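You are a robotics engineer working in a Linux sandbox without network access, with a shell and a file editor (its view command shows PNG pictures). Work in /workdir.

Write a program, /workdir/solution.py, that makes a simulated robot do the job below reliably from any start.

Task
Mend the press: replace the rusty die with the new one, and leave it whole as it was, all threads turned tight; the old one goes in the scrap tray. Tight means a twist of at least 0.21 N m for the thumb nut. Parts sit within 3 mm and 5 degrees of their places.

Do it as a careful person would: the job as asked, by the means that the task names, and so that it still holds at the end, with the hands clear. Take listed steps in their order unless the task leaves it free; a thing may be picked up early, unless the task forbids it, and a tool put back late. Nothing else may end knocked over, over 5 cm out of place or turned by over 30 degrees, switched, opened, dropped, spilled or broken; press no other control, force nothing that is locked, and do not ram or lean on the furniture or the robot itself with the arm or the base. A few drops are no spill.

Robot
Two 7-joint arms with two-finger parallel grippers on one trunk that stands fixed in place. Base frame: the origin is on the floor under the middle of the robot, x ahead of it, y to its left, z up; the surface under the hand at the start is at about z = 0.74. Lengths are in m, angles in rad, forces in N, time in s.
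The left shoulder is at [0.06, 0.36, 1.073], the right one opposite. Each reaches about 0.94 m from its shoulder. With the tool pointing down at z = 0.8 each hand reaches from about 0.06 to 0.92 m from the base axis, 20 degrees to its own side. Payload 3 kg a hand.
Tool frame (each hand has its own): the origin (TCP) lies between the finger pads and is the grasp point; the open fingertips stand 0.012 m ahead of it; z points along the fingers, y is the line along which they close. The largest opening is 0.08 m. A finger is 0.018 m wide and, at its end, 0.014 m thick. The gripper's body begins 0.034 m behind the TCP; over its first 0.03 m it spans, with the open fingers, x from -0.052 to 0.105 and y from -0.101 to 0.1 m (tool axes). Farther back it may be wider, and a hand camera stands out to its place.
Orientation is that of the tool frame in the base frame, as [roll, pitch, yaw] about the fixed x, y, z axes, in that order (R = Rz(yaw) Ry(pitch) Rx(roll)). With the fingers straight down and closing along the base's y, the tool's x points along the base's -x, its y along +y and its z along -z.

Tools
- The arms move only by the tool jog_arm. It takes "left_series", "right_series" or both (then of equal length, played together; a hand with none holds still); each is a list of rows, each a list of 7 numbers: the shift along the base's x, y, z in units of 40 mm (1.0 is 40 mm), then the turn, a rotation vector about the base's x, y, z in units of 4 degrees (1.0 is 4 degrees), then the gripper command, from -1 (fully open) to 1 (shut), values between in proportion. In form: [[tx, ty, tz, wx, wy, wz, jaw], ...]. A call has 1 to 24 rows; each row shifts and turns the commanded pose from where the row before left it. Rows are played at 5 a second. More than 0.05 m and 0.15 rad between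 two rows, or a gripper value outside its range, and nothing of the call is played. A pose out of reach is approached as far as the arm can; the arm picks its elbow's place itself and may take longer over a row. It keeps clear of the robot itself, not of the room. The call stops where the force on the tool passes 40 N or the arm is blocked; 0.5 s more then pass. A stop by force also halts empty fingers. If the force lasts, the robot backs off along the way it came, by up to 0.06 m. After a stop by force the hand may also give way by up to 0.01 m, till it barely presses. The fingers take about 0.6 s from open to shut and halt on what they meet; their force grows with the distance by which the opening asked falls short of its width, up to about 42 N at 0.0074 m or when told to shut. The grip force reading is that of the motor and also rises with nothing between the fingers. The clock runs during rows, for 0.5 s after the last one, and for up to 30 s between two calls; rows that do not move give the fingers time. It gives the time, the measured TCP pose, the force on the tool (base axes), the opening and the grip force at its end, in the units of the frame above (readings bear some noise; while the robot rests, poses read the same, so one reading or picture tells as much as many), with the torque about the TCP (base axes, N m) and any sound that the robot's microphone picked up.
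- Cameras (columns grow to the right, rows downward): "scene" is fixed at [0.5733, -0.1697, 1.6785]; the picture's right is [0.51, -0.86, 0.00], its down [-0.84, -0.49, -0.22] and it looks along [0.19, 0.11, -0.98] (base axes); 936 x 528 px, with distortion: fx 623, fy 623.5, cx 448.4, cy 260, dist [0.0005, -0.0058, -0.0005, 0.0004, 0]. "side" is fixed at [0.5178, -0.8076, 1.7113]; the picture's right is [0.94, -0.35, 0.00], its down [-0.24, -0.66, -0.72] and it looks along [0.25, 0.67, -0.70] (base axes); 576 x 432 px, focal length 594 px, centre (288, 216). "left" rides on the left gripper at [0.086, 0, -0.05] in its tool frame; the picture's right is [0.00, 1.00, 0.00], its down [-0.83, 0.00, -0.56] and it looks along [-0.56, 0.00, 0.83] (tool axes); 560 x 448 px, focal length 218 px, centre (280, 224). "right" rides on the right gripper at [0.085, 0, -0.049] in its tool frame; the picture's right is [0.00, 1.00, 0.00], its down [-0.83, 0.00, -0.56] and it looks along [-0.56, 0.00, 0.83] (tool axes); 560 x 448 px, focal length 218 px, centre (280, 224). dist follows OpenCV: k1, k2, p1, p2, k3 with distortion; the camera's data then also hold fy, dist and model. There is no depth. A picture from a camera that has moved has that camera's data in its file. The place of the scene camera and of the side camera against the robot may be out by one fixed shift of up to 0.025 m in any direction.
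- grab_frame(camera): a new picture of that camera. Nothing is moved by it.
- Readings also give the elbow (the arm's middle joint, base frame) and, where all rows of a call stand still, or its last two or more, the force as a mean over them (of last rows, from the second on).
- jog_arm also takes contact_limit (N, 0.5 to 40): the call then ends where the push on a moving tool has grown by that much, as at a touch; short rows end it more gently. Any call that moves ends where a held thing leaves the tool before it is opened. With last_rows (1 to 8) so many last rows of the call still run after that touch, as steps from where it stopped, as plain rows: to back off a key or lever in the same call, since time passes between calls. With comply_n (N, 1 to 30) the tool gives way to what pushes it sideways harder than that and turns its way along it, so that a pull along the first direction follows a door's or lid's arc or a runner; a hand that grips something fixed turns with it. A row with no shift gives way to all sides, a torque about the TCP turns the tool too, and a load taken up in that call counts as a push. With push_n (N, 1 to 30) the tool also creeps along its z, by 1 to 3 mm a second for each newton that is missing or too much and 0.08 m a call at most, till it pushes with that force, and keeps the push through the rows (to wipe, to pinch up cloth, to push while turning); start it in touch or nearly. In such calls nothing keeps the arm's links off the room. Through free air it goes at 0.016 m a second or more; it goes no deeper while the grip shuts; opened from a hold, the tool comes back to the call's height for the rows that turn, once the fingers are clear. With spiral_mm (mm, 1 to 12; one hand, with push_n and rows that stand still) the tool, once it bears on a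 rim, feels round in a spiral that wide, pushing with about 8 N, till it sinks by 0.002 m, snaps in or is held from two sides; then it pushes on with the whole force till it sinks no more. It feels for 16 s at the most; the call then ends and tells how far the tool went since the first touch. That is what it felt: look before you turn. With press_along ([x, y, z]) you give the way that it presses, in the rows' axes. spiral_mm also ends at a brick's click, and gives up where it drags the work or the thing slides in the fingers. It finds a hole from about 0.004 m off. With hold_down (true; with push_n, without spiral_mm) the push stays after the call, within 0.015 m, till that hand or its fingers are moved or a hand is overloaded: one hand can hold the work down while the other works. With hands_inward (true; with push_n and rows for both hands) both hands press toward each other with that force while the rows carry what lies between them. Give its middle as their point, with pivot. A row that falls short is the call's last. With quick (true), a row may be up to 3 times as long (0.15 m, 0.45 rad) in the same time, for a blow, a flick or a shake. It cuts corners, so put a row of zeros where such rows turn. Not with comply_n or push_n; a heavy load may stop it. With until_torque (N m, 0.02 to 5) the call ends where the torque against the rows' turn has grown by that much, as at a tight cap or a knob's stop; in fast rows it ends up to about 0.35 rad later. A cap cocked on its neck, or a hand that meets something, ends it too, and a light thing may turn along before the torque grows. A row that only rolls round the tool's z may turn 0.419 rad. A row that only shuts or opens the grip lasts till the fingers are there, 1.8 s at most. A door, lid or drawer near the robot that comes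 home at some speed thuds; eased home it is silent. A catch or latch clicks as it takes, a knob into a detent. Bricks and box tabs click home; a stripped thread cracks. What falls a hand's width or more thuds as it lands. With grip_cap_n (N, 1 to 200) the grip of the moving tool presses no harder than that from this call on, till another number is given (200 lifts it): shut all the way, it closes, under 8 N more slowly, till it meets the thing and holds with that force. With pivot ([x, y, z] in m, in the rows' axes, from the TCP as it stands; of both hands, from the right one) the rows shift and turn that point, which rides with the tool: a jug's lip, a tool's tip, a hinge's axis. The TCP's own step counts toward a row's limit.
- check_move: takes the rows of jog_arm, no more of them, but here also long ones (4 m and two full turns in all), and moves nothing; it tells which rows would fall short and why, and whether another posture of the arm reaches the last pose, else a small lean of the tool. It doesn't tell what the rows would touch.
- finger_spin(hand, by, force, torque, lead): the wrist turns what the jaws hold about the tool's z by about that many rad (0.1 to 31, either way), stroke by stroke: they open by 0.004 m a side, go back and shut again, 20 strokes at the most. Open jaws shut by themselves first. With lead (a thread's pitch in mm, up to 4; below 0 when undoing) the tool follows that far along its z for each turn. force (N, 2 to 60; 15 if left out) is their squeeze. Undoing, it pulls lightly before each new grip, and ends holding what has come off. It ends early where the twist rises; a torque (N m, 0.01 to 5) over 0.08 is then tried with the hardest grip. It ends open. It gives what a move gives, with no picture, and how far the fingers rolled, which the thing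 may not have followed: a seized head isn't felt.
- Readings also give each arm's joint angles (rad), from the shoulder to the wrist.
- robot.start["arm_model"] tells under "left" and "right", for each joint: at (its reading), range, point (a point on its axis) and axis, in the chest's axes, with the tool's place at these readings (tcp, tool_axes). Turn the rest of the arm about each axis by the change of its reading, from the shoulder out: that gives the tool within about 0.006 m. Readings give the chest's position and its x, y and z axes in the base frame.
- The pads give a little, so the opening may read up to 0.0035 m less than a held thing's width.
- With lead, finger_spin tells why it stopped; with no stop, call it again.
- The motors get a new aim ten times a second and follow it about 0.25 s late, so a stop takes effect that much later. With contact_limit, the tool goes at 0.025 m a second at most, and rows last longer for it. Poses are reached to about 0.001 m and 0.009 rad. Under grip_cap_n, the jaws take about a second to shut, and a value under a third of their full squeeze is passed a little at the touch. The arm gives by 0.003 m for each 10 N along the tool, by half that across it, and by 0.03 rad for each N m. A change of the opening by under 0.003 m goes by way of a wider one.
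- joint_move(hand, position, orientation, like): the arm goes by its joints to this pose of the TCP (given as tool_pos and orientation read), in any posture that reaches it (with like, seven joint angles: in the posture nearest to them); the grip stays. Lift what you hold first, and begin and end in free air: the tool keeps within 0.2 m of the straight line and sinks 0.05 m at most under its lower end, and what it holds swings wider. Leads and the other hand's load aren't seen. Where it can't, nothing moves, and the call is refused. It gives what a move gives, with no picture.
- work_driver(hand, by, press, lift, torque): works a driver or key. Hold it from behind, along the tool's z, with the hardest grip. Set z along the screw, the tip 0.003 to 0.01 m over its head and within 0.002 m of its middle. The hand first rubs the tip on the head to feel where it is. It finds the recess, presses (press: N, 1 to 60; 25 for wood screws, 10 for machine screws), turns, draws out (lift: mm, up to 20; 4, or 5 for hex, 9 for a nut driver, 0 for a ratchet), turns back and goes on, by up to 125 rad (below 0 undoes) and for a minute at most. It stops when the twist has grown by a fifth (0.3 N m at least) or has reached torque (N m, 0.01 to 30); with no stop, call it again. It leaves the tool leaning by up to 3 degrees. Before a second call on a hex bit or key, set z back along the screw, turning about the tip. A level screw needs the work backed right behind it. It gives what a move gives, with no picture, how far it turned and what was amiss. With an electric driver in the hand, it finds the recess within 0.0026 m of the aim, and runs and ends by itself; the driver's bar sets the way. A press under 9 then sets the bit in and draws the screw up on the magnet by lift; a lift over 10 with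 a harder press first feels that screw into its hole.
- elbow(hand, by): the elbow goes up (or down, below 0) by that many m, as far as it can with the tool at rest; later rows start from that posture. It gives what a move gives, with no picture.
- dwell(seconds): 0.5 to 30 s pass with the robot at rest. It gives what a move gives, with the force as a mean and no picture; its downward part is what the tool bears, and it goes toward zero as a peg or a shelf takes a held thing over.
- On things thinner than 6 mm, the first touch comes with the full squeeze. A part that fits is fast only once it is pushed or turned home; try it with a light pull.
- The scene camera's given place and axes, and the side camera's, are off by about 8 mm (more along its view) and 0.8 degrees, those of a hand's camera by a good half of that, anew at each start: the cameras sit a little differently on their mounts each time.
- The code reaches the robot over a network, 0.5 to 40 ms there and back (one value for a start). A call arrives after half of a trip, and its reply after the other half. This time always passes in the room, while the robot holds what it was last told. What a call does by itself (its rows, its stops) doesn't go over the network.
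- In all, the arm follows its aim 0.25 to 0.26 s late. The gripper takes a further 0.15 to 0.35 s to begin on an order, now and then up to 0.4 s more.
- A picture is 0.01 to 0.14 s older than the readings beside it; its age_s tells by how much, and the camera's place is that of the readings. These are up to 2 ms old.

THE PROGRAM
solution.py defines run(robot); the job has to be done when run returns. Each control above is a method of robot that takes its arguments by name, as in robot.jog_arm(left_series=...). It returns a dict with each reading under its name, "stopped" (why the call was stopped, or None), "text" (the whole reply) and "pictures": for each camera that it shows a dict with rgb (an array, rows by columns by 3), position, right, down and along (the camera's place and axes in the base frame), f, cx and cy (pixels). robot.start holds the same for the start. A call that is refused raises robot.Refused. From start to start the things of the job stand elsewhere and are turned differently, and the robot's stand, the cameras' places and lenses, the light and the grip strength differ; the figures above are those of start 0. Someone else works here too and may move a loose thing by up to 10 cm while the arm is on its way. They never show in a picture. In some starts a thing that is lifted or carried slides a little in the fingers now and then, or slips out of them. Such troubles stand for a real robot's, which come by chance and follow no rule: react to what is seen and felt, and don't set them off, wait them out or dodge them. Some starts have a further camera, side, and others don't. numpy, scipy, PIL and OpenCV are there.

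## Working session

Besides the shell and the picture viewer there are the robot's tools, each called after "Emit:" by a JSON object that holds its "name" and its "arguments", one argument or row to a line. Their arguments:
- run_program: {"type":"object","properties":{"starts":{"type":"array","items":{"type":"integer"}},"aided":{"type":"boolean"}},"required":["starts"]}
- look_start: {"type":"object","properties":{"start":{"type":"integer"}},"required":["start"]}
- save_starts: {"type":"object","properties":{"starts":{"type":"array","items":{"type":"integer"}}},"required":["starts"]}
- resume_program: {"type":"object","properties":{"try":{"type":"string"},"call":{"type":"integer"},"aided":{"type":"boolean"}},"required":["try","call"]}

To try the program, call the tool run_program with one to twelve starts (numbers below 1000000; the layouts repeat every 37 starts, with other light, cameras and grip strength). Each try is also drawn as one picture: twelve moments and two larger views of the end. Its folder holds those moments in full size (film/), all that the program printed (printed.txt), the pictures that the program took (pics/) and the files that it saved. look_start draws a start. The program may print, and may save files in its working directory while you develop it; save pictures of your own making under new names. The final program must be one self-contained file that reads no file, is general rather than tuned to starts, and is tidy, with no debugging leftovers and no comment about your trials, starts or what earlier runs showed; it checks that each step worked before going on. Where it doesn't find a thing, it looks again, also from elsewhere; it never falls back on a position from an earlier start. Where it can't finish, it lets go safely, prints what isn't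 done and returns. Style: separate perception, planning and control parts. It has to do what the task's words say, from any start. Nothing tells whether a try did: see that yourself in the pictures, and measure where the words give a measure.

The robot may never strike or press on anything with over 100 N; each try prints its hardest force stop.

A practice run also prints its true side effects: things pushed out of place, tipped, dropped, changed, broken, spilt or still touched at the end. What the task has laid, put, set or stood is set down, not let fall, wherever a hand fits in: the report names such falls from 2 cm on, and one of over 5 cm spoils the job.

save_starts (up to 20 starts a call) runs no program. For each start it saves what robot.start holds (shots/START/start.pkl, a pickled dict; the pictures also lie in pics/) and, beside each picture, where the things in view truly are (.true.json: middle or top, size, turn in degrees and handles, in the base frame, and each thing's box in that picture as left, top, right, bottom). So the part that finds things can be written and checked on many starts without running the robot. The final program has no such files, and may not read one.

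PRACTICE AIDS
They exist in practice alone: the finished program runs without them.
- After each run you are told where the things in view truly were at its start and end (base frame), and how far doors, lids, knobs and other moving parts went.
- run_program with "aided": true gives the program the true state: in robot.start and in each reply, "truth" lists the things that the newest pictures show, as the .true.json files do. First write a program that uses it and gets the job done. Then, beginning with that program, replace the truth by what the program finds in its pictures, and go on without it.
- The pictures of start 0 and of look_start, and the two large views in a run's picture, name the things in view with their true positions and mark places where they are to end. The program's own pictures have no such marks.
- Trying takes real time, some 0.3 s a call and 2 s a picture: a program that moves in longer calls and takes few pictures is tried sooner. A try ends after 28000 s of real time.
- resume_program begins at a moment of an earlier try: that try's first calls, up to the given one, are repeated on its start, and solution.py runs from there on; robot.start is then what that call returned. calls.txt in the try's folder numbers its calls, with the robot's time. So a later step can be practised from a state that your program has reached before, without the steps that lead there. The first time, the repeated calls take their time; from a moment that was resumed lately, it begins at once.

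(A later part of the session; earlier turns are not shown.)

Emit:
{"name": "run_program", "arguments": {
  "starts": [2,3,4,7,9,10],
  "aided": true
}}

```text
start 2: the program ran to its end; ended at 732 s after 423 calls; force stops 0; side effects: none; picture: runs/019_start2/film.png
truly, at the start (base frame, m): new die middle [0.742, -0.233, 0.771], turned -89.0 degrees; punch bridge middle [0.768, 0.035, 0.807], turned -90.0 degrees; thumb nut middle [0.768, 0.093, 0.815], turned -90.0 degrees; thumb nut middle [0.768, -0.023, 0.815], turned -90.0 degrees; rusty die middle [0.768, 0.035, 0.765], turned -90.0 degrees; former scrap top [0.828, 0.305, 0.744], turned -90.0 degrees; kitting block middle [0.767, -0.196, 0.749], turned -98.0 degrees; scrap tray middle [0.828, 0.305, 0.756], turned -90.0 degrees
truly, at the end (base frame, m): new die middle [0.768, 0.034, 0.765], turned -90.0 degrees; punch bridge middle [0.768, 0.034, 0.807], turned -90.0 degrees; thumb nut middle [0.768, 0.093, 0.815], turned -154.0 degrees; thumb nut middle [0.768, -0.023, 0.815], turned -142.0 degrees; rusty die middle [0.829, 0.305, 0.757], turned -90.0 degrees; former scrap top [0.828, 0.305, 0.744], turned -90.0 degrees
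Trouble: the bridge does not go into its place.
Trouble: the bridge does not go into its place.
Trouble: the bridge does not go into its place.
Done: the new die is in, both nuts are tight, and the rusty die is in the scrap tray.

start 3: the program ran to its end; ended at 763 s after 441 calls; force stops 0; side effects: none; picture: runs/019_start3/film.png
truly, at the start (base frame, m): new die middle [0.726, -0.265, 0.753], turned -34.0 degrees; punch bridge middle [0.768, -0.115, 0.807], turned -90.0 degrees; thumb nut middle [0.768, -0.057, 0.815], turned -90.0 degrees; thumb nut middle [0.768, -0.173, 0.815], turned -90.0 degrees; rusty die middle [0.768, -0.115, 0.765], turned -90.0 degrees; former scrap top [0.828, 0.155, 0.744], turned -90.0 degrees; scrap tray middle [0.828, 0.155, 0.756], turned -90.0 degrees; kitting block middle [0.818, -0.365, 0.749], turned -90.0 degrees
truly, at the end (base frame, m): new die middle [0.768, -0.115, 0.765], turned -90.0 degrees; punch bridge middle [0.768, -0.115, 0.807], turned -90.0 degrees; thumb nut middle [0.768, -0.057, 0.815], turned -43.0 degrees; thumb nut middle [0.768, -0.173, 0.815], turned -16.0 degrees; rusty die middle [0.809, 0.153, 0.764], turned -173.0 degrees; former scrap top [0.828, 0.155, 0.744], turned -90.0 degrees
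Trouble: the rusty die slipped out of the fingers.
Trouble: the new die is not where it was.
Trouble: the new die is not where it was.
Trouble: the new die is not where it was.
Trouble: the new die is not where it was.
Trouble: the bridge does not go into its place.
Trouble: the right thumb nut is not where it was.
Done: the new die is in, both nuts are tight, and the rusty die is in the scrap tray.

start 4: the program ran to its end; ended at 648 s after 327 calls; force stops 0; side effects: none; picture: runs/019_start4/film.png
truly, at the start (base frame, m): new die middle [0.676, -0.063, 0.753], turned 25.0 degrees; punch bridge middle [0.768, 0.035, 0.807], turned -90.0 degrees; thumb nut middle [0.768, 0.093, 0.815], turned -90.0 degrees; thumb nut middle [0.768, -0.023, 0.815], turned -90.0 degrees; rusty die middle [0.768, 0.035, 0.765], turned -90.0 degrees; former scrap top [0.828, 0.305, 0.744], turned -90.0 degrees; scrap tray middle [0.828, 0.305, 0.756], turned -90.0 degrees; kitting block middle [0.818, -0.215, 0.749], turned -90.0 degrees
truly, at the end (base frame, m): new die middle [0.567, -0.144, 0.753], turned -157.0 degrees; punch bridge middle [0.637, 0.109, 0.773], turned -90.0 degrees; thumb nut middle [0.639, 0.29, 0.747], turned -31.0 degrees; thumb nut middle [0.64, -0.22, 0.747], turned -34.0 degrees; rusty die middle [0.828, 0.305, 0.757], turned -90.0 degrees; former scrap top [0.828, 0.305, 0.744], turned -90.0 degrees
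Trouble: the bridge slipped out of the fingers.
Trouble: the new die is not where it was.
Trouble: the new die did not meet the bench at its height.
Trouble: the new die is not where it was.
Trouble: the new die is not where it was.
Trouble: the new die is not where it was.
Trouble: the new die is not where it was.
Trouble: the new die slipped out of the fingers.
Trouble: the new die slipped out of the fingers.
Stopped, because the same stage went wrong again and again. Not done: fit the new die; put the bridge back; screw the right thumb nut on tight; screw the left thumb nut on tight.

start 7: the program ran to its end; ended at 636 s after 357 calls; force stops 1, the hardest at 40 N; side effects: none; picture: runs/019_start7/film.png
truly, at the start (base frame, m): new die middle [0.693, -0.142, 0.753], turned 30.0 degrees; punch bridge middle [0.768, 0.035, 0.807], turned -90.0 degrees; thumb nut middle [0.768, 0.093, 0.815], turned -90.0 degrees; thumb nut middle [0.768, -0.023, 0.815], turned -90.0 degrees; rusty die middle [0.768, 0.035, 0.765], turned -90.0 degrees; former scrap top [0.828, 0.305, 0.744], turned -90.0 degrees; scrap tray middle [0.828, 0.305, 0.756], turned -90.0 degrees
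truly, at the end (base frame, m): new die middle [0.768, 0.035, 0.765], turned 90.0 degrees; punch bridge middle [0.768, 0.035, 0.807], turned -90.0 degrees; thumb nut middle [0.768, 0.093, 0.815], turned -153.0 degrees; thumb nut middle [0.768, -0.023, 0.815], turned -90.0 degrees; rusty die middle [0.822, 0.304, 0.757], turned -90.0 degrees; former scrap top [0.828, 0.305, 0.744], turned -90.0 degrees
Done: the new die is in, both nuts are tight, and the rusty die is in the scrap tray.

start 9: the program ran to its end; ended at 440 s after 212 calls; force stops 0; side effects: none; picture: runs/019_start9/film.png
truly, at the start (base frame, m): new die middle [0.671, -0.03, 0.753], turned -121.0 degrees; punch bridge middle [0.768, 0.035, 0.807], turned -90.0 degrees; thumb nut middle [0.768, 0.093, 0.815], turned -90.0 degrees; thumb nut middle [0.768, -0.023, 0.815], turned -90.0 degrees; rusty die middle [0.768, 0.035, 0.765], turned -90.0 degrees; former scrap top [0.828, 0.305, 0.744], turned -90.0 degrees; scrap tray middle [0.828, 0.305, 0.756], turned -90.0 degrees
truly, at the end (base frame, m): new die middle [0.671, -0.03, 0.753], turned -121.0 degrees; punch bridge middle [0.63, 0.128, 0.773], turned -90.0 degrees; thumb nut middle [0.64, 0.287, 0.747], turned -121.0 degrees; thumb nut middle [0.638, -0.22, 0.747], turned -44.0 degrees; rusty die middle [0.826, 0.304, 0.757], turned -90.0 degrees; former scrap top [0.828, 0.305, 0.744], turned -90.0 degrees
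Stopped, because the rusty die is not to be seen. Not done: put the rusty die in the scrap tray; fit the new die; put the bridge back; screw the right thumb nut on tight; screw the left thumb nut on tight.

start 10: the program ran to its end; ended at 845 s after 489 calls; force stops 0; side effects: none; picture: runs/019_start10/film.png
truly, at the start (base frame, m): new die middle [0.718, -0.231, 0.753], turned -98.0 degrees; punch bridge middle [0.768, -0.065, 0.807], turned -90.0 degrees; thumb nut middle [0.768, -0.007, 0.815], turned -90.0 degrees; thumb nut middle [0.768, -0.123, 0.815], turned -90.0 degrees; rusty die middle [0.768, -0.065, 0.765], turned -90.0 degrees; former scrap top [0.828, 0.205, 0.744], turned -90.0 degrees; scrap tray middle [0.828, 0.205, 0.756], turned -90.0 degrees; kitting block middle [0.818, -0.315, 0.749], turned -90.0 degrees
truly, at the end (base frame, m): new die middle [0.768, -0.065, 0.765], turned -90.0 degrees; punch bridge middle [0.768, -0.065, 0.807], turned -90.0 degrees; thumb nut middle [0.768, -0.007, 0.815], turned -49.0 degrees; thumb nut middle [0.768, -0.123, 0.815], turned -96.0 degrees; rusty die middle [0.826, 0.207, 0.757], turned -90.0 degrees; former scrap top [0.828, 0.205, 0.744], turned -90.0 degrees
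Trouble: the rusty die slipped out of the fingers.
Trouble: the new die does not go into its place.
Trouble: the bridge is not where it was.
Trouble: the bridge does not go into its place.
Trouble: the bridge does not go into its place.
Trouble: the bridge does not go into its place.
Trouble: the bridge does not go into its place.
Trouble: the left thumb nut slipped out of the fingers.
Done: the new die is in, both nuts are tight, and the rusty die is in the scrap tray.
```

```bash
cd /workdir; cat > dev/lg.sh <<'E'
#!/bin/bash
# lg.sh RUN [from] [to] : compact log
grep -v 'find_level' /workdir/runs/$1/log.txt | awk -F'[][ ]' -v a=${2:-0} -v b=${3:-99999} '$2>=a && $2<=b' | sed -e 's/ yaw 0.0 (true tilt 0)//; s/(true tilt/(tt/; s/the commanded pose.*//; s/ thumb nut/ nut/g; s/  */ /g; s/\[ /[/g' | cut -c1-${W:-190}
E
cat > dev/mv.sh <<'E'
#!/bin/bash
awk -F'[][ ]' -v a=$2 -v b=$3 '$2>=a && $2<=b' /workdir/runs/$1/moves.txt | sed -e 's/; the commanded pose.*//; s/jog_arm //; s/stopped in row/stop/; s/ (right hand)//; s/ (left hand)//; s/the force on the tool changed by as much as was asked/touch/' | cut -c1-${W:-230}
E
chmod +x dev/*.sh; dev/lg.sh 019_start2 200 | head -50; dev/lg.sh 019_start9 140
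```

```text
[203 375s] find_held bridge 0.69 d [-0.3 0.4 -0.5] ang 0.0 [0.77 0.0342 0.8666] yaw -0.3 tilt 0.1 ERR [0. 0.2 -0.4] yaw -0.3 (tt 0) 
[207 382s] PRINT Trouble: the bridge does not go into its place.
[208 383s] placing bridge [0.6377 0.1203 0.7758] att [0. -0. -90.] tilt 0 
[210 387s] find_held bridge 0.70 d [-0.1 0.2 -0.2] ang 0.0 [0.6358 0.1216 0.8022] yaw 0.0 tilt 0.3 ERR [-0.2 -0.4 0.2] 
[216 394s] confirm bridge 0.75 gap 0.5 mm 0.0 deg [0.6405 0.118 0.7726] yaw 0.0 tilt 0.0 ERR [0.5 0. -0.4]
[222 403s] find_held bridge 0.68 d [0.1 0.4 0.2] ang 0.0 [0.7694 0.0338 0.8673] yaw 0.2 tilt 0.2 ERR [-0.6 -0.2 -0.7] yaw 0.2 (tt 0) 
[226 409s] PRINT Trouble: the bridge does not go into its place.
[227 411s] placing bridge [0.6377 0.1205 0.7761] att [-0. -0. -90.] tilt 0 
[229 414s] find_held bridge 0.66 d [-0.3 0.5 -0.4] ang 0.0 [0.6384 0.1203 0.8028] yaw 0.0 tilt 0.1 ERR [0.4 0.3 -0.2] 
[235 421s] confirm bridge 0.75 gap 0.3 mm 0.1 deg [0.6392 0.1196 0.7726] yaw -0.1 tilt 0.0 ERR [0.2 -0.4 -0.4] yaw -0.1 (tt 0)
[241 431s] find_held bridge 0.68 d [-0.3 0.7 -0.5] ang 0.0 [0.769 0.0339 0.867 ] yaw -0.3 tilt 0.1 ERR [0. -0.1 0. ] yaw -0.3 (tt 0) 
[245 438s] PRINT Trouble: the bridge does not go into its place.
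[246 440s] placing bridge [0.6375 0.1208 0.7761] att [0. -0. -90.] tilt 0 
[248 444s] find_held bridge 0.66 d [0.1 -0.1 0.1] ang 0.0 [0.6376 0.1209 0.8016] yaw -0.2 tilt 0.1 ERR [-0.4 -0.1 -0.4] yaw -0.2 (tt 0) 
[254 450s] confirm bridge 0.75 gap 0.6 mm 0.1 deg [0.6389 0.1194 0.7726] yaw 0.2 tilt 0.0 ERR [0.9 0.4 -0.4] yaw 0.2 (tt 0)
[260 460s] find_held bridge 0.65 d [-0.1 0.9 -0.1] ang 0.0 [0.7699 0.036 0.8677] yaw -0.1 tilt 0.1 ERR [-0.1 0. -0.3] yaw -0.1 (tt 0) 
[267 469s] confirm bridge 0.75 gap 0.3 mm 0.1 deg [0.7681 0.0344 0.8066] yaw -0.2 tilt 0.0 ERR [0.1 0.4 -0.4] yaw -0.2 (tt 0)
[267 469s] ===== fasten ['right nut'] real 355
[270 477s] confirm right nut 0.62 gap 0.7 mm 0.0 deg [0.6363 -0.218 0.7466] yaw -0.1 tilt 0.0 ERR [0.3 -0. -0.4]
[279 489s] find_held right nut 0.63 d [-0.4 0.8 -0.5] ang 0.2 [0.7673 -0.0214 0.8397] yaw -30.3 tilt 0.1 ERR [0.3 0.6 -0.3] 
[338 589s] confirm right nut 0.61 gap 0.4 mm 0.0 deg [0.7683 -0.0232 0.8146] yaw -0.1 tilt 0.0 ERR [0.3 -0.2 -0.4]
[338 589s] ===== fasten ['left nut'] real 433
[341 597s] confirm left nut 0.63 gap 1.7 mm 0.0 deg [0.6399 0.2873 0.7466] yaw -0.1 tilt 0.0 ERR [0.9 -0.7 -0.4]
[348 607s] find_held left nut 0.62 d [0.2 1.4 0.3] ang 0.0 [0.7693 0.0925 0.8392] yaw -60.0 tilt 0.1 ERR [-0.7 -0.5 -0.8] 
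[422 728s] confirm left nut 0.58 gap 0.3 mm 0.0 deg [0.7685 0.0925 0.8146] yaw -0.1 tilt 0.0 ERR [0.5 -0.5 -0.4]
[422 728s] PRINT Done: the new die is in, both nuts are tight, and the rusty die is in the scrap tray.
[423 732s] END real 530
[140 280s] ===== take_off ['bridge'] real 215
[148 294s] placing bridge [0.6284 0.1298 0.7765] att [-0. -0. -90.] tilt 0 
[150 297s] find_held bridge 0.49 d [0.2 1.2 0.4] ang 0.0 [0.6292 0.1311 0.8014] yaw -0.2 tilt 0.2 ERR [0.2 1.1 -1.6] yaw -0.2 (tt 0) 
[154 303s] ===== scrap [] real 231
[161 312s] placing rusty die [0.8273 0.3085 0.7697] att [0. 0. -90.] tilt 0 
[164 317s] find_held rusty die 0.46 d [0.2 1. 0.3] ang 0.0 [0.8311 0.3047 0.7874] yaw 0.3 tilt 0.4 ERR [0.1 0.7 0.4] yaw 0.3 (tt 0) 
[169 322s] confirm rusty die 0.40 gap 0.9 mm 0.6 deg [0.8258 0.3043 0.7568] yaw 0.9 tilt 0.0 ERR [-0.2 0.3 -0.2] yaw 0.9 (tt 0)
[173 326s] recognise rusty die [171, 173] (4.2s)
[181 344s] recognise rusty die [175, 178, 180] (14.4s)
[189 369s] recognise rusty die [183, 186, 188] 0.52 [0.8271 0.3046 0.7563] yaw 1.4 tilt 90.0 ERR [1.1 0.6 -0.7] yaw 1.4 (tt 0) (14.6s)
[193 388s] recognise rusty die [191, 193] (3.8s)
[201 401s] recognise rusty die [195, 198, 200] 0.49 [0.8273 0.3048 0.7563] yaw 0.6 tilt 90.0 ERR [1.3 0.8 -0.7] yaw 0.6 (tt 0) (15.2s)
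[205 420s] recognise rusty die [203, 205] 0.43 [0.8263 0.3046 0.7568] yaw 0.7 tilt 0.0 ERR [0.3 0.6 -0.2] yaw 0.7 (tt 0) (3.3s)
[211 431s] recognise rusty die [207, 209, 211] 0.45 [0.8258 0.3043 0.7568] yaw 0.7 tilt 0.0 ERR [-0.2 0.3 -0.2] yaw 0.7 (tt 0) (4.9s)
[211 431s] PRINT Stopped, because the rusty die is not to be seen. Not done: put the rusty die in the scrap tray; fit the new die; put the bridge back; screw the right nut on tight; screw th
[212 440s] END real 354
```

```bash
cd /workdir && ls -l --time-style=full-iso runs/019_start*/solution.py runs/019_start*/log.txt | awk '{print $7,$9}'; dev/mv.sh 019_start2 200 208; dev/mv.sh 019_start2 221 227;  dev/mv.sh 019_start2 259 267; echo; dev/lg.sh 019_start10 140 400
```

```text
20:19:42.198092755 runs/019_start10/log.txt
20:08:43.339580882 runs/019_start10/solution.py
20:17:50.522088044 runs/019_start2/log.txt
20:08:59.852485293 runs/019_start2/solution.py
20:18:09.986088865 runs/019_start3/log.txt
20:08:59.424391277 runs/019_start3/solution.py
20:16:37.938084983 runs/019_start4/log.txt
20:08:43.250719719 runs/019_start4/solution.py
20:16:33.546084798 runs/019_start7/log.txt
20:08:42.824990364 runs/019_start7/solution.py
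20:14:38.423107528 runs/019_start9/log.txt
20:08:43.725123288 runs/019_start9/solution.py
[200 369.9] l 1 {'grip_cap_n': 40} [0.6419, 0.1083, 0.7758] [-0.2, 0.3, 0.1] [0.01, 0.0, -0.03] 0.042 41.7 
[201 372.0] l 4  [0.6421, 0.109, 0.8061] [0.2, -0.4, -5.0] [0.01, -0.02, -0.01] 0.042 42.1 
[202 375.2] l 12  [0.7703, 0.0338, 0.8693] [0.0, -0.1, -3.9] [-0.03, 0.0, -0.01] 0.042 41.9 
[204 376.3] l 1  [0.7676, 0.0342, 0.8678] [0.5, 0.7, -4.5] [0.03, 0.0, -0.02] 0.042 42.1 
[205 377.0] l 1  [0.7676, 0.0341, 0.8673] [-0.1, 0.6, -4.6] [0.0, -0.02, 0.0] 0.042 41.6 
[206 377.7] l 1  [0.7685, 0.0348, 0.8677] [-0.2, -0.6, -5.0] [0.01, -0.01, 0.04] 0.042 41.9 
[207 381.5] l 16 {'contact_limit': 10} [0.7685, 0.0346, 0.8095] [-2.6, 0.7, 3.0] [0.0, 0.1, -0.01] 0.042 42.1 
[208 383.4] l 6  [0.769, 0.0347, 0.8654] [-0.3, 0.5, -3.5] [-0.02, 0.02, -0.03] 0.0419 41.9 
[221 402.9] l 13  [0.7697, 0.0335, 0.8703] [0.0, -0.3, -4.8] [-0.04, 0.01, -0.01] 0.0417 42.5 
[223 403.9] l 1  [0.7684, 0.0354, 0.867] [0.4, 0.8, -4.4] [-0.01, -0.01, 0.02] 0.0417 41.9 
[224 404.7] l 1  [0.769, 0.0341, 0.8679] [-0.5, -0.6, -4.3] [-0.04, 0.02, -0.03] 0.0417 42.0 
[225 405.4] l 1  [0.7684, 0.0336, 0.8688] [0.0, 0.6, -3.7] [0.02, 0.0, -0.03] 0.0417 42.1 
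[226 409.1] l 16 {'contact_limit': 10} [0.7677, 0.0352, 0.8096] [1.0, -2.8, 3.3] [0.03, 0.06, -0.03] 0.042 41.7 
[227 411.0] l 6  [0.7676, 0.0367, 0.8652] [0.1, 0.3, -3.8] [0.0, -0.02, 0.02] 0.0416 42.4 
[259 459.8] l 13  [0.7697, 0.0362, 0.8716] [0.3, -0.4, -4.2] [0.0, 0.0, -0.01] 0.042 42.7 
[261 460.9] l 1  [0.7677, 0.0349, 0.8678] [-0.6, 0.1, -3.8] [0.03, 0.0, -0.01] 0.042 42.2 
[262 461.6] l 1  [0.7675, 0.0345, 0.8681] [-0.3, -0.5, -4.2] [0.02, 0.01, -0.02] 0.042 42.1 
[263 462.4] l 1  [0.7687, 0.0341, 0.8689] [0.0, 0.3, -3.6] [-0.01, 0.01, -0.02] 0.042 41.9 
[264 466.5] l 16 {'contact_limit': 10} [0.7681, 0.034, 0.8105] [0.1, 0.4, -1.2] [0.24, 0.08, 0.11] 0.042 42.2 stop 16: touch
[265 467.6] l 1  [0.7676, 0.0331, 0.8108] [0.5, 0.0, -0.1] [0.03, 0.01, 0.03] 0.0562 0.0 
[266 469.3] l 5  [0.7665, 0.0333, 0.8875] [0.1, 0.2, -0.6] [-0.02, -0.02, -0.01] 0.0562 0.1 

[140 274s] placing bridge [0.6377 -0.0604 0.7775] att [0. -0. 90.] tilt 0 
[142 277s] find_held bridge 0.64 d [0.1 -0.1 0.1] ang 0.0 [0.6396 -0.0591 0.802 ] yaw 0.2 tilt 0.2 ERR [-0.4 -0.1 -0. ] yaw 0.2 (tt 0) 
[146 282s] ===== scrap [] real 223
[153 292s] PRINT Trouble: the rusty die slipped out of the fingers.
[159 299s] recognise rusty die [157, 159] 0.53 [0.7677 -0.065 0.7654] yaw 0.1 tilt 0.0 ERR [-0.3 -0. 0.4] yaw 0.1 (tt 0) (3.5s)
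[165 311s] placing None 
[165 311s] placing None 
[165 311s] placing rusty die [0.6377 0.0862 0.7655] att [-0. -0. 90.] tilt 0 
[167 314s] find_held rusty die 0.55 d [-0.6 -0.4 -0.8] ang 0.0 [0.6398 0.0898 0.7826] yaw 0.1 tilt 0.5 ERR [-0.2 0.8 0.6] yaw 0.1 (tt 0) 
[174 328s] confirm rusty die 0.62 gap 0.7 mm 0.0 deg [0.6378 0.0901 0.7534] yaw 0.2 tilt 0.0 ERR [-0.2 0.1 0.4] yaw 0.2 (tt 0)
[180 335s] placing rusty die [0.8263 0.2095 0.7709] att [0. 0. -90.] tilt 0 
[183 338s] find_held rusty die 0.50 d [-0.2 -0.4 -0.2] ang 0.0 [0.8276 0.206 0.7866] yaw 0.0 tilt 0.5 ERR [-0.4 -1. 0.6] yaw 0.0 (tt 1) 
[188 344s] confirm rusty die 0.49 gap 0.8 mm 0.5 deg [0.826 0.2067 0.7574] yaw 0.6 tilt 0.0 ERR [0. -0.3 0.4] yaw 0.6 (tt 0)
[188 344s] ===== put_back ['new die'] real 259
[193 353s] recognise new die [191, 193] 0.54 [0.7179 -0.2308 0.7534] yaw -7.5 tilt 0.0 ERR [-0.1 0.2 0.4] yaw 0.5 (tt 0) (3.2s)
[195 360s] confirm new die 0.70 gap 0.8 mm 0.1 deg [0.7175 -0.2314 0.7534] yaw -7.7 tilt 0.0 ERR [-0.5 -0.4 0.4] yaw 0.3 (tt 0)
[202 370s] find_held new die 0.72 d [-0.2 -0. -0.2] ang 0.0 [0.7687 -0.0616 0.8361] yaw -0.0 tilt 0.3 ERR [-0.3 -0.6 0.1] yaw -0.0 (tt 0) 
[206 375s] PRINT Trouble: the new die does not go into its place.
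[207 377s] placing new die [0.6377 0.0857 0.7662] att [-0. -0. 90.] tilt 0 
[209 380s] find_held new die 0.71 d [-0.3 0.1 -0.4] ang 0.0 [0.6391 0.0909 0.7853] yaw 0.2 tilt 0.4 ERR [0.1 -0.1 1.3] yaw 0.2 (tt 1) 
[215 386s] confirm new die 0.73 gap 1.2 mm 0.3 deg [0.638 0.0898 0.7534] yaw 0.5 tilt 0.0 ERR [-0. -0.2 0.4] yaw 0.5 (tt 0)
[222 396s] find_held new die 0.70 d [-0.5 -0. -0.7] ang 0.0 [0.7675 -0.0643 0.8359] yaw 0.2 tilt 0.2 ERR [-0.5 0.7 0.9] yaw 0.2 (tt 0) 
[229 404s] confirm new die 0.69 gap 0.8 mm 0.3 deg [0.7681 -0.0656 0.7654] yaw 0.4 tilt 0.0 ERR [0.1 -0.6 0.4] yaw 0.4 (tt 0)
[229 404s] ===== put_back ['bridge'] real 302
[231 406s] confirm bridge 0.02 gap 1.0 mm 0.3 deg [0.6367 -0.062 0.7729] yaw -0.5 tilt 0.0 ERR [64.7 37. -0.1] yaw 0.5 (tt 0)
[231 406s] PRINT Trouble: the bridge is not where it was.
[236 411s] recognise bridge [234, 236] 0.68 [0.5714 -0.0996 0.7729] yaw -0.9 tilt 0.0 ERR [-0.6 -0.6 -0.1] yaw 0.1 (tt 0) (13.4s)
[242 429s] recognise bridge [238, 240, 242] 0.67 [0.5716 -0.0993 0.7729] yaw -1.1 tilt 0.0 ERR [-0.4 -0.3 -0.1] yaw -0.1 (tt 0) (12.6s)
[244 443s] confirm bridge 0.72 gap 0.3 mm 0.1 deg [0.5718 -0.0992 0.7729] yaw -1.0 tilt 0.0 ERR [-0.2 -0.2 -0.1] yaw -0.0 (tt 0)
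[251 454s] find_held bridge 0.62 d [-0. -0.5 -0. ] ang 0.0 [0.769 -0.0662 0.8671] yaw -0.1 tilt 0.2 ERR [0. -0.2 0.1] yaw -0.1 (tt 0) 
[253 458s] PRINT Trouble: the bridge does not go into its place.
[254 460s] placing bridge [0.6372 -0.0595 0.7767] att [0. -0. 90.] tilt 0 
[256 463s] find_held bridge 0.66 d [0. 0.4 0. ] ang 0.0 [0.6384 -0.06 0.8037] yaw 0.1 tilt 0.1 ERR [-0.6 0. -0.3] yaw 0.1 (tt 0) 
[262 471s] confirm bridge 0.71 gap 0.5 mm 0.4 deg [0.6376 -0.0598 0.7729] yaw 0.0 tilt 0.0 ERR [-0.4 0.2 -0.1]
[269 481s] find_held bridge 0.62 d [-0.1 -0.3 -0.1] ang 0.0 [0.7676 -0.0645 0.8681] yaw 0.1 tilt 0.1 ERR [-0.4 -0.5 0.1] yaw 0.1 (tt 0) 
[271 486s] PRINT Trouble: the bridge does not go into its place.
[272 488s] placing bridge [0.6374 -0.0605 0.7771] att [0. 0. 90.] tilt 0 
[274 491s] find_held bridge 0.67 d [-0.2 0.1 -0.4] ang 0.0 [0.6381 -0.0581 0.8055] yaw 0.1 tilt 0.3 ERR [0.1 -0.1 0.5] yaw 0.1 (tt 0) 
[280 498s] confirm bridge 0.72 gap 0.9 mm 0.2 deg [0.6378 -0.0596 0.7729] yaw 0.0 tilt 0.0 ERR [-0.2 0.4 -0.1]
[286 507s] find_held bridge 0.51 d [1.7 -0.3 2.5] ang 0.0 [0.7682 -0.0676 0.8646] yaw -0.2 tilt 0.1 ERR [0.2 -2.6 3.6] yaw -0.2 (tt 1) 
[292 515s] NOTE jog_arm {'push_n': 10, 'spiral_mm': 4} the right tool went since the first touch: [0.0002, 0.0001, 0.0] | stopped in row 3 (right hand): it sank and bears again, or is held f
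[294 524s] PRINT Trouble: the bridge does not go into its place.
[295 526s] placing bridge [0.6374 -0.0587 0.7797] att [-0. -0. 90.] tilt 0 
[297 529s] find_held bridge 0.62 d [0.2 0.4 1.6] ang 0.0 [0.6376 -0.0605 0.803 ] yaw -0.0 tilt 0.2 ERR [-0.4 -2.5 2. ] yaw -0.0 (tt 0) 
[305 538s] recognise bridge [303, 305] 0.67 [0.638 -0.0575 0.7729] yaw 0.0 tilt 0.0 ERR [0. 0.5 -0.1] (13.8s)
[307 552s] confirm bridge 0.70 gap 0.4 mm 0.1 deg [0.6384 -0.0577 0.7729] yaw 0.1 tilt 0.0 ERR [0.4 0.3 -0.1] yaw 0.1 (tt 0)
[316 564s] find_held bridge 0.61 d [-0.1 -0.3 -0.1] ang 0.0 [0.7675 -0.0641 0.8659] yaw 0.1 tilt 0.1 ERR [-0.5 -0.1 -0.1] yaw 0.1 (tt 0) 
[320 570s] PRINT Trouble: the bridge does not go into its place.
[321 572s] placing bridge [0.6374 -0.0603 0.7772] att [0. -0. 90.] tilt 0 
[323 575s] find_held bridge 0.66 d [0.1 -0.1 0.1] ang 0.0 [0.637 -0.0607 0.8044] yaw 0.1 tilt 0.1 ERR [-0. -0.7 0.4] yaw 0.1 (tt 0) 
[329 582s] confirm bridge 0.69 gap 0.5 mm 0.1 deg [0.6381 -0.0593 0.7729] yaw -0.3 tilt 0.0 ERR [0.1 -0.3 -0.1] yaw -0.3 (tt 0)
[336 592s] find_held bridge 0.59 d [-0.2 -0.2 -0.2] ang 0.0 [0.7683 -0.0661 0.8662] yaw 0.3 tilt 0.2 ERR [0.3 -0.1 0.2] yaw -0.7 (tt 0) 
[341 600s] confirm bridge 0.68 gap 0.1 mm 0.0 deg [0.7678 -0.065 0.8069] yaw 0.1 tilt 0.0 ERR [-0.2 0. -0.1] yaw 0.1 (tt 0)
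[341 600s] ===== fasten ['right nut'] real 493
[343 602s] confirm right nut 0.64 gap 1.2 mm 0.0 deg [0.638 -0.3209 0.7469] yaw 0.1 tilt 0.0 ERR [0. 0.1 -0.1]
[350 613s] find_held right nut 0.60 d [-0.3 -0.7 -0.4] ang 0.0 [0.7675 -0.1238 0.8405] yaw -29.6 tilt 0.1 ERR [-0.5 0.2 0.5] 
```

```bash
cd /workdir && dev/lg.sh 019_start4 120; dev/mv.sh 019_start10 150 154; dev/mv.sh 019_start10 285 294
```

```text
[135 264s] placing left nut [0.638 0.29 0.754] att [0. -0. 74.] tilt 0 
[137 267s] find_held left nut 0.61 d [-0.6 0. -0.1] ang 0.0 [0.6384 0.2899 0.7791] yaw 164.5 tilt 0.1 ERR [-0.6 -0.1 1.1] 
[141 272s] ===== take_off ['bridge'] real 214
[149 287s] PRINT Trouble: the bridge slipped out of the fingers.
[155 293s] recognise bridge [153, 155] 0.71 [0.768 0.0348 0.8069] yaw -0.2 tilt 0.0 ERR [0. -0.2 -0.1] yaw -0.2 (tt 0) (14.1s)
[161 316s] placing bridge [0.638 0.1098 0.7767] att [0. -0. -90.] tilt 0 
[163 319s] find_held bridge 0.64 d [-0. 0.4 -0. ] ang 0.0 [0.6401 0.1111 0.8041] yaw 0.1 tilt 0.3 ERR [0.1 0.1 0.1] yaw 0.1 (tt 0) 
[167 324s] ===== scrap [] real 255
[176 335s] placing rusty die [0.8286 0.3089 0.7704] att [-0. -0. -90.] tilt 0 
[179 340s] find_held rusty die 0.54 d [0.2 -0.2 0.3] ang 0.0 [0.829 0.3056 0.7907] yaw 0.0 tilt 0.4 ERR [0. -0.4 0.7] yaw 0.0 (tt 1) 
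[184 345s] confirm rusty die 0.52 gap 1.1 mm 0.2 deg [0.8285 0.3043 0.7575] yaw 0.3 tilt 0.0 ERR [0.5 -0.7 0.5] yaw 0.3 (tt 0)
[184 345s] ===== put_back ['new die'] real 268
[189 355s] recognise new die [187, 189] 0.57 [0.6771 -0.0655 0.7565] yaw -64.9 tilt 12.5 ERR [1.1 -2.5 3.5] yaw 0.1 (tt 0) (3.0s)
[189 355s] best_any_grasp new die left w 0.026 att [-11. -5. 25.] room 0.0043 spare 0.080 (0.8s)
[192 367s] confirm new die 0.40 gap 1.6 mm 0.4 deg [0.6755 -0.0653 0.7565] yaw -65.3 tilt 12.5 ERR [-0.5 -2.3 3.5] yaw -0.3 (tt 0)
[192 367s] PRINT Trouble: the new die is not where it was.
[198 379s] recognise new die [196, 198] 0.51 [0.6762 -0.0646 0.7533] yaw 112.6 tilt 102.2 ERR [0.2 -1.6 0.3] yaw -2.4 (tt 0) (3.8s)
[198 379s] best_any_grasp new die right w 0.040 att [-35. -19. 115.] room 0.0061 spare 0.094 (0.7s)
[200 387s] confirm new die 0.50 gap 1.2 mm 0.7 deg [0.6773 -0.0646 0.7533] yaw -68.2 tilt 102.2 ERR [1.3 -1.6 0.3] yaw -3.2 (tt 0)
[204 393s] placing new die [0.6004 -0.0355 0.7689] att [27. 12. 114.] tilt 32 
[206 396s] find_held new die 0.60 d [-9.5 0.8 -4.2] ang 35.7 [0.5953 -0.0248 0.7988] yaw -66.0 tilt 3.9 ERR [-2.7 5.2 5.8] yaw -2.0 (tt 70) 
[206 396s] placing new die [0.6036 -0.0405 0.7566] att [24. 11. 114.] tilt 0 
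[209 400s] PRINT Trouble: the new die did not meet the bench at its height.
[210 402s] placing new die [0.6135 -0.1505 0.7566] att [24. 11. 114.] tilt 0 
[212 404s] find_held new die 0.61 d [-1.7 -0.8 3.1] ang 2.7 [0.6065 -0.1382 0.7818] yaw -66.1 tilt 2.7 ERR [-3.5 8.8 2.8] yaw -2.1 (tt 67) 
[212 404s] placing new die [0.614 -0.1534 0.7597] att [23. 10. 114.] tilt 4 
[221 414s] recognise new die [219, 221] 0.65 [0.6103 -0.1441 0.7535] yaw 61.7 tilt 170.9 ERR [0.3 2.9 0.5] yaw -55.3 (tt 90) (4.3s)
[221 414s] best_any_grasp new die left w 0.040 att [-21. -14. -65.] room 0.0148 spare 0.118 
[224 425s] confirm new die 0.43 gap 1.8 mm 4.3 deg [0.6093 -0.1427 0.7535] yaw 66.1 tilt 170.9 ERR [-0.7 4.3 0.5] yaw -50.9 (tt 90)
[224 425s] PRINT Trouble: the new die is not where it was.
[230 436s] recognise new die [228, 230] 0.54 [0.6129 -0.1468 0.7557] yaw 37.4 tilt 163.1 ERR [2.9 0.2 2.7] yaw -79.6 (tt 90) (3.4s)
[230 436s] best_any_grasp new die left w 0.026 att [-18. 13. -155.] room 0.0149 spare 0.048 
[233 447s] confirm new die 0.17 gap 1.4 mm 0.3 deg [0.6117 -0.1473 0.7557] yaw 37.7 tilt 163.1 ERR [1.7 -0.3 2.7] yaw -79.3 (tt 90)
[233 447s] PRINT Trouble: the new die is not where it was.
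[239 460s] recognise new die [237, 239] 0.52 [0.6122 -0.1477 0.7536] yaw 14.7 tilt 166.5 ERR [2.2 -0.7 0.6] yaw 77.7 (tt 90) (2.4s)
[239 460s] best_any_grasp new die right w 0.040 att [26. 5. 121.] room 0.0137 spare 0.204 
[241 467s] confirm new die 0.33 gap 0.3 mm 0.2 deg [0.6119 -0.1476 0.7536] yaw 14.9 tilt 166.5 ERR [1.9 -0.6 0.6] yaw 77.9 (tt 90)
[241 467s] PRINT Trouble: the new die is not where it was.
[246 473s] recognise new die [244, 246] 0.65 [0.6102 -0.1471 0.7535] yaw 104.1 tilt 180.0 ERR [0.2 -0.1 0.5] yaw -12.9 (tt 90) (2.3s)
[246 473s] best_any_grasp new die left w 0.026 att [11. -22. 26.] room 0.0160 spare 0.068 
[249 483s] confirm new die 0.45 gap 1.8 mm 1.2 deg [0.6083 -0.147 0.7535] yaw 103.7 tilt 180.0 ERR [-1.7 0. 0.5] yaw -13.3 (tt 90)
[249 483s] PRINT Trouble: the new die is not where it was.
[255 495s] recognise new die [253, 255] 0.65 [0.609 -0.1465 0.7535] yaw -29.0 tilt 180.0 ERR [-1. 0.5 0.5] yaw 34.0 (tt 90) (2.2s)
[255 495s] best_any_grasp new die left w 0.026 att [11. -22. 27.] room 0.0160 spare 0.069 
[258 505s] confirm new die 0.48 gap 1.6 mm 0.2 deg [0.6076 -0.1472 0.7535] yaw 150.7 tilt 180.0 ERR [-2.4 -0.2 0.5] yaw 33.7 (tt 90)
[264 512s] placing new die [0.6145 -0.133 0.7703] att [-37. 34. 47.] tilt 105 
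[266 515s] find_held new die 0.53 d [-4.8 -0.4 2.1] ang 0.0 [0.6102 -0.1401 0.7891] yaw -42.4 tilt 105.0 ERR [1.2 -0.1 -2.9] yaw 1.6 (tt 90) 
[266 515s] placing new die [0.6132 -0.1338 0.7753] att [-37. 34. 47.] tilt 105 
[276 532s] recognise new die [274, 276] 0.57 [0.6132 -0.132 0.76 ] yaw 46.9 tilt 90.0 ERR [0.2 0. -0. ] yaw -0.1 (tt 90) (2.4s)
[276 532s] best_any_grasp new die right w 0.026 att [17. 18. 137.] room 0.0225 spare 0.149 
[278 540s] confirm new die 0.69 gap 0.4 mm 0.1 deg [0.6136 -0.1321 0.76 ] yaw 46.8 tilt 90.0 ERR [0.6 -0.1 -0. ] yaw -0.2 (tt 90)
[285 548s] placing new die [0.6014 -0.1338 0.7666] att [-34. -36. 137.] tilt 15 
[286 548s] NOTE jog_arm {} stopped in row 14 (right hand): the held thing left the tool; 
[287 553s] PRINT Trouble: the new die slipped out of the fingers.
[293 560s] recognise new die [291, 293] 0.46 [0.7626 -0.0643 0.75 ] yaw -24.7 tilt 119.7 ERR [196.6 34.7 -10. ] yaw -71.7 (tt 90) (2.1s)
[300 575s] recognise new die [295, 297, 300] 0.28 [0.6998 0.0466 0.7617] yaw -15.6 tilt 43.8 ERR [133.8 145.6 1.7] yaw -62.6 (tt 90) (4.8s)
[309 597s] recognise new die [303, 306, 308] 0.59 [0.5647 -0.0986 0.76 ] yaw -133.1 tilt 90.0 ERR [-1.3 0.4 -0. ] yaw -0.1 (tt 90) ; 0.55 [0.9844 -0.1834 0.7561] yaw -144.7 tilt 122.2 ERR [4
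[313 618s] recognise new die [311, 313] 0.60 [0.5653 -0.0992 0.76 ] yaw -134.1 tilt 90.0 ERR [-0.7 -0.2 -0. ] yaw -1.1 (tt 90) (1.7s)
[313 618s] best_any_grasp new die left w 0.026 att [-17. -18. -44.] room 0.0225 spare 0.182 
[316 627s] confirm new die 0.66 gap 0.2 mm 0.7 deg [0.5654 -0.0989 0.76 ] yaw 46.6 tilt 90.0 ERR [-0.6 0.1 -0. ] yaw -0.4 (tt 90)
[322 634s] placing new die [0.6001 -0.1459 0.7659] att [30. -40. -143.] tilt 15 
[323 634s] NOTE jog_arm {} stopped in row 19 (left hand): the held thing left the tool; 
[324 640s] PRINT Trouble: the new die slipped out of the fingers.
[326 643s] PRINT Stopped, because the same stage went wrong again and again. Not done: fit the new die; put the bridge back; screw the right nut on tight; screw the left nut on tight.
[327 648s] END real 474
[150 288.5] r 8 {'contact_limit': 5} [0.7697, -0.0697, 0.7787] [0.1, -0.8, 1.0] [-0.01, -0.02, -0.01] 0.038 0.0 
[151 289.2] r 1  [0.7681, -0.0695, 0.778] [-0.2, 0.3, -0.5] [-0.01, 0.02, 0.0] 0.038 0.0 
[152 290.4] r 1 {'grip_cap_n': 40} [0.768, -0.0693, 0.7781] [-0.4, 0.7, -0.3] [-0.02, 0.0, 0.02] 0.0257 32.1 
[153 291.7] r 4  [0.7668, -0.0684, 0.807] [-0.1, 0.8, 0.3] [-0.06, -0.01, 0.01] 0.0 24.7 
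[154 292.9] r 1  [0.7674, -0.0683, 0.8072] [-0.4, 0.0, 0.0] [0.01, -0.03, -0.01] 0.0379 0.1 
[285 506.8] r 12  [0.7683, -0.067, 0.8718] [0.1, -0.6, -4.6] [0.0, 0.0, 0.04] 0.0419 32.1 
[287 507.9] r 1  [0.768, -0.0634, 0.8711] [0.0, -0.4, -4.4] [0.02, 0.0, 0.04] 0.0419 31.8 
[288 508.6] r 1  [0.7684, -0.0645, 0.8735] [-0.1, 0.0, -4.0] [-0.02, 0.01, 0.01] 0.0419 31.7 
[289 509.4] r 1  [0.7674, -0.0636, 0.872] [-0.4, 0.4, -4.5] [0.01, -0.05, -0.02] 0.0419 31.6 
[290 511.7] r 16 {'contact_limit': 10} [0.7672, -0.0644, 0.8493] [1.7, -2.1, -3.3] [0.04, -0.01, -0.11] 0.0419 32.2 stop 9: touch
[291 514.6] r 12 {'push_n': 10, 'comply_n': 2} [0.7678, -0.0662, 0.8174] [-0.2, -1.3, 4.9] [-0.08, 0.12, -0.01] 0.0419 32.0 
[292 519.2] r 3 {'push_n': 10, 'spiral_mm': 4} [0.7681, -0.0661, 0.8174] [-0.6, 0.5, -2.1] [-0.1, -0.02, -0.06] 0.0419 31.9 the right tool went since the first touch: [0.0002, 0.0001, 0.0] | stop 3: it sank and bears again, or is 
[293 520.7] dwell r 0 {'seconds': 1.0} [0.7681, -0.0661, 0.8174] [-1.9, -1.4, -1.7] [-0.04, 0.01, 0.01] 0.0419 32.0 
[294 523.7] r 12 {'push_n': 10, 'comply_n': 2} [0.768, -0.0661, 0.8174] [-1.1, 0.2, 6.6] [0.03, 0.07, 0.0] 0.0419 31.6 
```

```bash
cd /workdir && dev/lg.sh 019_start3 140 330;  dev/lg.sh 019_start10 400; grep NOTE runs/019_start7/log.txt | cut -c1-250
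```

```text
[140 280s] find_held bridge 0.67 d [-0. 0.9 -0.1] ang 0.0 [0.6366 -0.1113 0.8021] yaw -0.3 tilt 0.0 ERR [-0.4 -0.3 0.1] yaw -0.3 (tt 0) 
[144 285s] ===== scrap [] real 211
[150 293s] placing None 
[150 293s] placing None 
[150 293s] placing rusty die [0.638 0.0463 0.7659] att [0. -0. 90.] tilt 0 
[152 298s] find_held rusty die 0.59 d [-0.2 1. -0.3] ang 0.0 [0.6358 0.0516 0.7857] yaw -0.3 tilt 0.1 ERR [-0.2 0.6 0.7] yaw -0.3 (tt 0) 
[159 311s] confirm rusty die 0.64 gap 0.7 mm 0.2 deg [0.6385 0.0486 0.7534] yaw -0.1 tilt 0.0 ERR [0.5 -0.4 0.4] yaw -0.1 (tt 0)
[163 317s] placing rusty die [0.8268 0.1599 0.7703] att [0. -0. -90.] tilt 0 
[164 317s] NOTE jog_arm {} stopped in row 10 (left hand): the held thing left the tool; 
[165 321s] PRINT Trouble: the rusty die slipped out of the fingers.
[171 327s] recognise rusty die [169, 171] 0.70 [0.6664 0.0688 0.7534] yaw -3.8 tilt 0.0 ERR [-0.6 -0.2 0.4] yaw 0.2 (tt 0) (3.5s)
[177 338s] recognise rusty die [173, 175, 177] 0.64 [0.6669 0.0694 0.7534] yaw 9.2 tilt 180.0 ERR [-0.1 0.4 0.4] yaw 13.2 (tt 0) (3.9s)
[177 338s] best_any_grasp rusty die left w 0.026 att [-25. 2. -93.] room 0.0129 spare 0.143 
[179 346s] confirm rusty die 0.58 gap 0.5 mm 0.5 deg [0.6673 0.0691 0.7534] yaw -170.4 tilt 180.0 ERR [0.3 0.1 0.4] yaw 13.6 (tt 0)
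[183 351s] placing rusty die [0.8176 0.1553 0.7749] att [5. -50. -174.] tilt 105 
[186 355s] find_held rusty die 0.46 d [6.3 0.6 11.6] ang 10.4 [0.8397 0.1567 0.7929] yaw 95.7 tilt 94.8 ERR [12.7 1.7 -3.1] yaw -1.3 (tt 75) 
[186 355s] placing rusty die [0.8047 0.1546 0.7758] att [5. -50. -174.] tilt 95 
[192 362s] confirm rusty die 0.12 gap 1.4 mm 1.9 deg [0.8253 0.1552 0.7634] yaw -82.2 tilt 94.6 ERR [16.3 2.2 -0.6] yaw 0.8 (tt 90)
[196 367s] recognise rusty die [194, 196] 0.59 [0.8083 0.1534 0.7639] yaw -83.5 tilt 90.0 ERR [-0.7 0.4 -0.1] yaw -0.5 (tt 90) (3.4s)
[196 367s] ===== put_back ['new die'] real 267
[201 380s] recognise new die [199, 201] 0.59 [0.7293 -0.2672 0.7541] yaw 32.5 tilt 97.2 ERR [3.3 -2.2 1.1] yaw -23.5 (tt 0) (4.2s)
[201 380s] best_any_grasp new die right w 0.040 att [-26. 20. 45.] room 0.0044 spare 0.023 
[203 387s] confirm new die 0.35 gap 0.5 mm 2.5 deg [0.7288 -0.2673 0.7541] yaw 30.1 tilt 97.2 ERR [2.8 -2.3 1.1] yaw -25.9 (tt 0)
[203 387s] PRINT Trouble: the new die is not where it was.
[208 393s] recognise new die [206, 208] 0.60 [0.7267 -0.2639 0.7527] yaw -123.2 tilt 101.5 ERR [0.7 1.1 -0.3] yaw 0.8 (tt 0) (3.2s)
[208 393s] best_any_grasp new die right w 0.040 att [16. -12. 55.] room 0.0125 spare 0.162 
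[210 398s] confirm new die 0.44 gap 0.2 mm 0.6 deg [0.7267 -0.2641 0.7527] yaw 56.2 tilt 101.5 ERR [0.7 0.9 -0.3] yaw 0.2 (tt 0)
[210 398s] PRINT Trouble: the new die is not where it was.
[215 404s] recognise new die [213, 215] 0.56 [0.7227 -0.2683 0.7536] yaw -106.5 tilt 167.0 ERR [-3.3 -3.3 0.6] yaw 17.5 (tt 0) (4.1s)
[215 404s] best_any_grasp new die right w 0.026 att [2. -20. -36.] room 0.0085 spare 0.182 
[217 412s] confirm new die 0.22 gap 0.9 mm 0.1 deg [0.7218 -0.2681 0.7536] yaw 73.4 tilt 167.0 ERR [-4.2 -3.1 0.6] yaw 17.4 (tt 0)
[217 412s] PRINT Trouble: the new die is not where it was.
[222 417s] recognise new die [220, 222] 0.57 [0.7262 -0.2659 0.7515] yaw 55.5 tilt 4.0 ERR [0.2 -0.9 -1.5] yaw -0.5 (tt 0) (4.6s)
[222 417s] best_any_grasp new die right w 0.040 att [-1. -2. 56.] room 0.0187 spare 0.126 
[224 425s] confirm new die 0.48 gap 0.6 mm 1.9 deg [0.7257 -0.2656 0.7515] yaw 53.7 tilt 4.0 ERR [-0.3 -0.6 -1.5] yaw -2.3 (tt 0)
[229 432s] placing new die [0.7173 -0.371 0.766 ] att [3. -2. 53.] tilt 0 
[231 434s] find_held new die 0.57 d [-5.7 0.6 5.8] ang 25.7 [0.7216 -0.3646 0.7776] yaw 53.6 tilt 26.0 ERR [3.6 4.4 -7.4] yaw -0.4 (tt 4) 
[231 434s] placing new die [0.71 -0.3819 0.7666] att [23. -17. 53.] tilt 0 
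[238 445s] confirm new die 0.28 gap 1.4 mm 0.5 deg [0.7189 -0.3687 0.7534] yaw 53.8 tilt 0.0 ERR [3.9 5.3 0.4] yaw 1.8 (tt 0)
[238 445s] PRINT Trouble: the new die is not where it was.
[243 450s] recognise new die [241, 243] 0.63 [0.715 -0.3741 0.7534] yaw 52.1 tilt 0.0 ERR [0. -0.1 0.4] yaw 0.1 (tt 0) (2.8s)
[245 456s] confirm new die 0.73 gap 0.3 mm 0.0 deg [0.715 -0.3745 0.7534] yaw 52.1 tilt 0.0 ERR [0. -0.5 0.4] yaw 0.1 (tt 0)
[252 466s] find_held new die 0.71 d [-0.3 0.9 -0.5] ang 0.0 [0.7665 -0.1146 0.8357] yaw 0.2 tilt 0.3 ERR [-0.5 0.4 0.7] yaw 0.2 (tt 0) 
[259 473s] confirm new die 0.74 gap 0.3 mm 0.5 deg [0.768 -0.1152 0.7654] yaw 0.7 tilt 0.0 ERR [0. -0.2 0.4] yaw 0.7 (tt 0)
[259 473s] ===== put_back ['bridge'] real 344
[261 475s] confirm bridge 0.73 gap 0.5 mm 0.0 deg [0.6373 -0.1095 0.7729] yaw 0.2 tilt 0.0 ERR [-0.7 0.5 -0.1] yaw 0.2 (tt 0)
[269 486s] find_held bridge 0.63 d [0.1 0.8 0.1] ang 0.0 [0.7662 -0.1149 0.8665] yaw 0.2 tilt 0.0 ERR [0.2 0.1 -0.5] yaw 0.2 (tt 0) 
[273 492s] PRINT Trouble: the bridge does not go into its place.
[274 494s] placing bridge [0.6387 -0.11 0.7769] att [-0. -0. 90.] tilt 0 
[276 497s] find_held bridge 0.63 d [-0.1 0.3 -0.1] ang 0.0 [0.6369 -0.1094 0.8032] yaw -0.0 tilt 0.1 ERR [-0.1 0.6 0.2] yaw -0.0 (tt 0) 
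[282 504s] confirm bridge 0.74 gap 0.9 mm 0.0 deg [0.6404 -0.1113 0.7729] yaw 0.1 tilt 0.0 ERR [0.4 -0.3 -0.1] yaw 0.1 (tt 0)
[290 515s] find_held bridge 0.63 d [-0.3 1.1 -0.4] ang 0.0 [0.7667 -0.1138 0.8663] yaw -0.0 tilt 0.3 ERR [-0.3 0.2 0.3] yaw -0.0 (tt 0) 
[296 523s] confirm bridge 0.74 gap 0.4 mm 0.1 deg [0.7683 -0.1153 0.8069] yaw 0.2 tilt 0.0 ERR [0.3 -0.3 -0.1] yaw 0.2 (tt 0)
[296 523s] ===== fasten ['right nut'] real 391
[298 526s] confirm right nut 0.01 gap 1.3 mm 0.0 deg [0.6365 -0.37 0.7469] yaw 0.1 tilt 0.0 ERR [-55.5 49. -0.1]
[298 526s] PRINT Trouble: the right nut is not where it was.
[303 531s] recognise right nut [301, 303] 0.47 [0.695 -0.4186 0.7467] yaw -54.5 tilt 20.0 ERR [3. 0.4 -0.3] (1.5s)
[309 542s] recognise right nut [305, 307, 309] 0.65 [0.6915 -0.4188 0.7469] yaw 90.7 tilt 0.0 ERR [-0.5 0.2 -0.1] (2.3s)
[311 545s] confirm right nut 0.58 gap 0.3 mm 0.0 deg [0.6915 -0.4191 0.7469] yaw 0.1 tilt 0.0 ERR [-0.5 -0.1 -0.1]
[317 555s] find_held right nut 0.65 d [-0.3 -0.4 -0.4] ang 0.0 [0.7685 -0.1729 0.84 ] yaw 60.1 tilt 0.1 ERR [-0.5 0.1 -0. ] yaw 0.0 (tt 1) 
[408 712s] confirm right nut 0.58 gap 0.6 mm 0.0 deg [0.768 -0.1224 0.8149] yaw 0.1 tilt 0.0 ERR [0. 0.6 -0.1]
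[408 712s] ===== fasten ['left nut'] real 570
[410 714s] confirm left nut 0.60 gap 1.5 mm 0.0 deg [0.6199 -0.2097 0.7469] yaw 0.1 tilt 0.0 ERR [-0.1 0.3 -0.1]
[416 722s] NOTE jog_arm {} stopped in row 2 (right hand): the held thing left the tool; 
[417 724s] PRINT Trouble: the left nut slipped out of the fingers.
[423 731s] recognise left nut [421, 423] 0.68 [0.6319 -0.2114 0.7469] yaw -65.4 tilt 0.0 ERR [-0.1 -0.4 -0.1] (1.2s)
[425 734s] confirm left nut 0.55 gap 0.5 mm 0.0 deg [0.6314 -0.2115 0.7469] yaw 0.1 tilt 0.0 ERR [-0.6 -0.5 -0.1]
[431 744s] find_held left nut 0.57 d [-0.5 -0.8 -0.3] ang 0.9 [0.7693 -0.006 0.8397] yaw 9.9 tilt 1.1 ERR [0.3 -0. 0.7] 
[488 841s] confirm left nut 0.47 gap 0.2 mm 0.0 deg [0.7677 -0.0068 0.8149] yaw 0.1 tilt 0.0 ERR [-0.3 0.2 -0.1]
[488 841s] PRINT Done: the new die is in, both nuts are tight, and the rusty die is in the scrap tray.
[489 846s] END real 658
```

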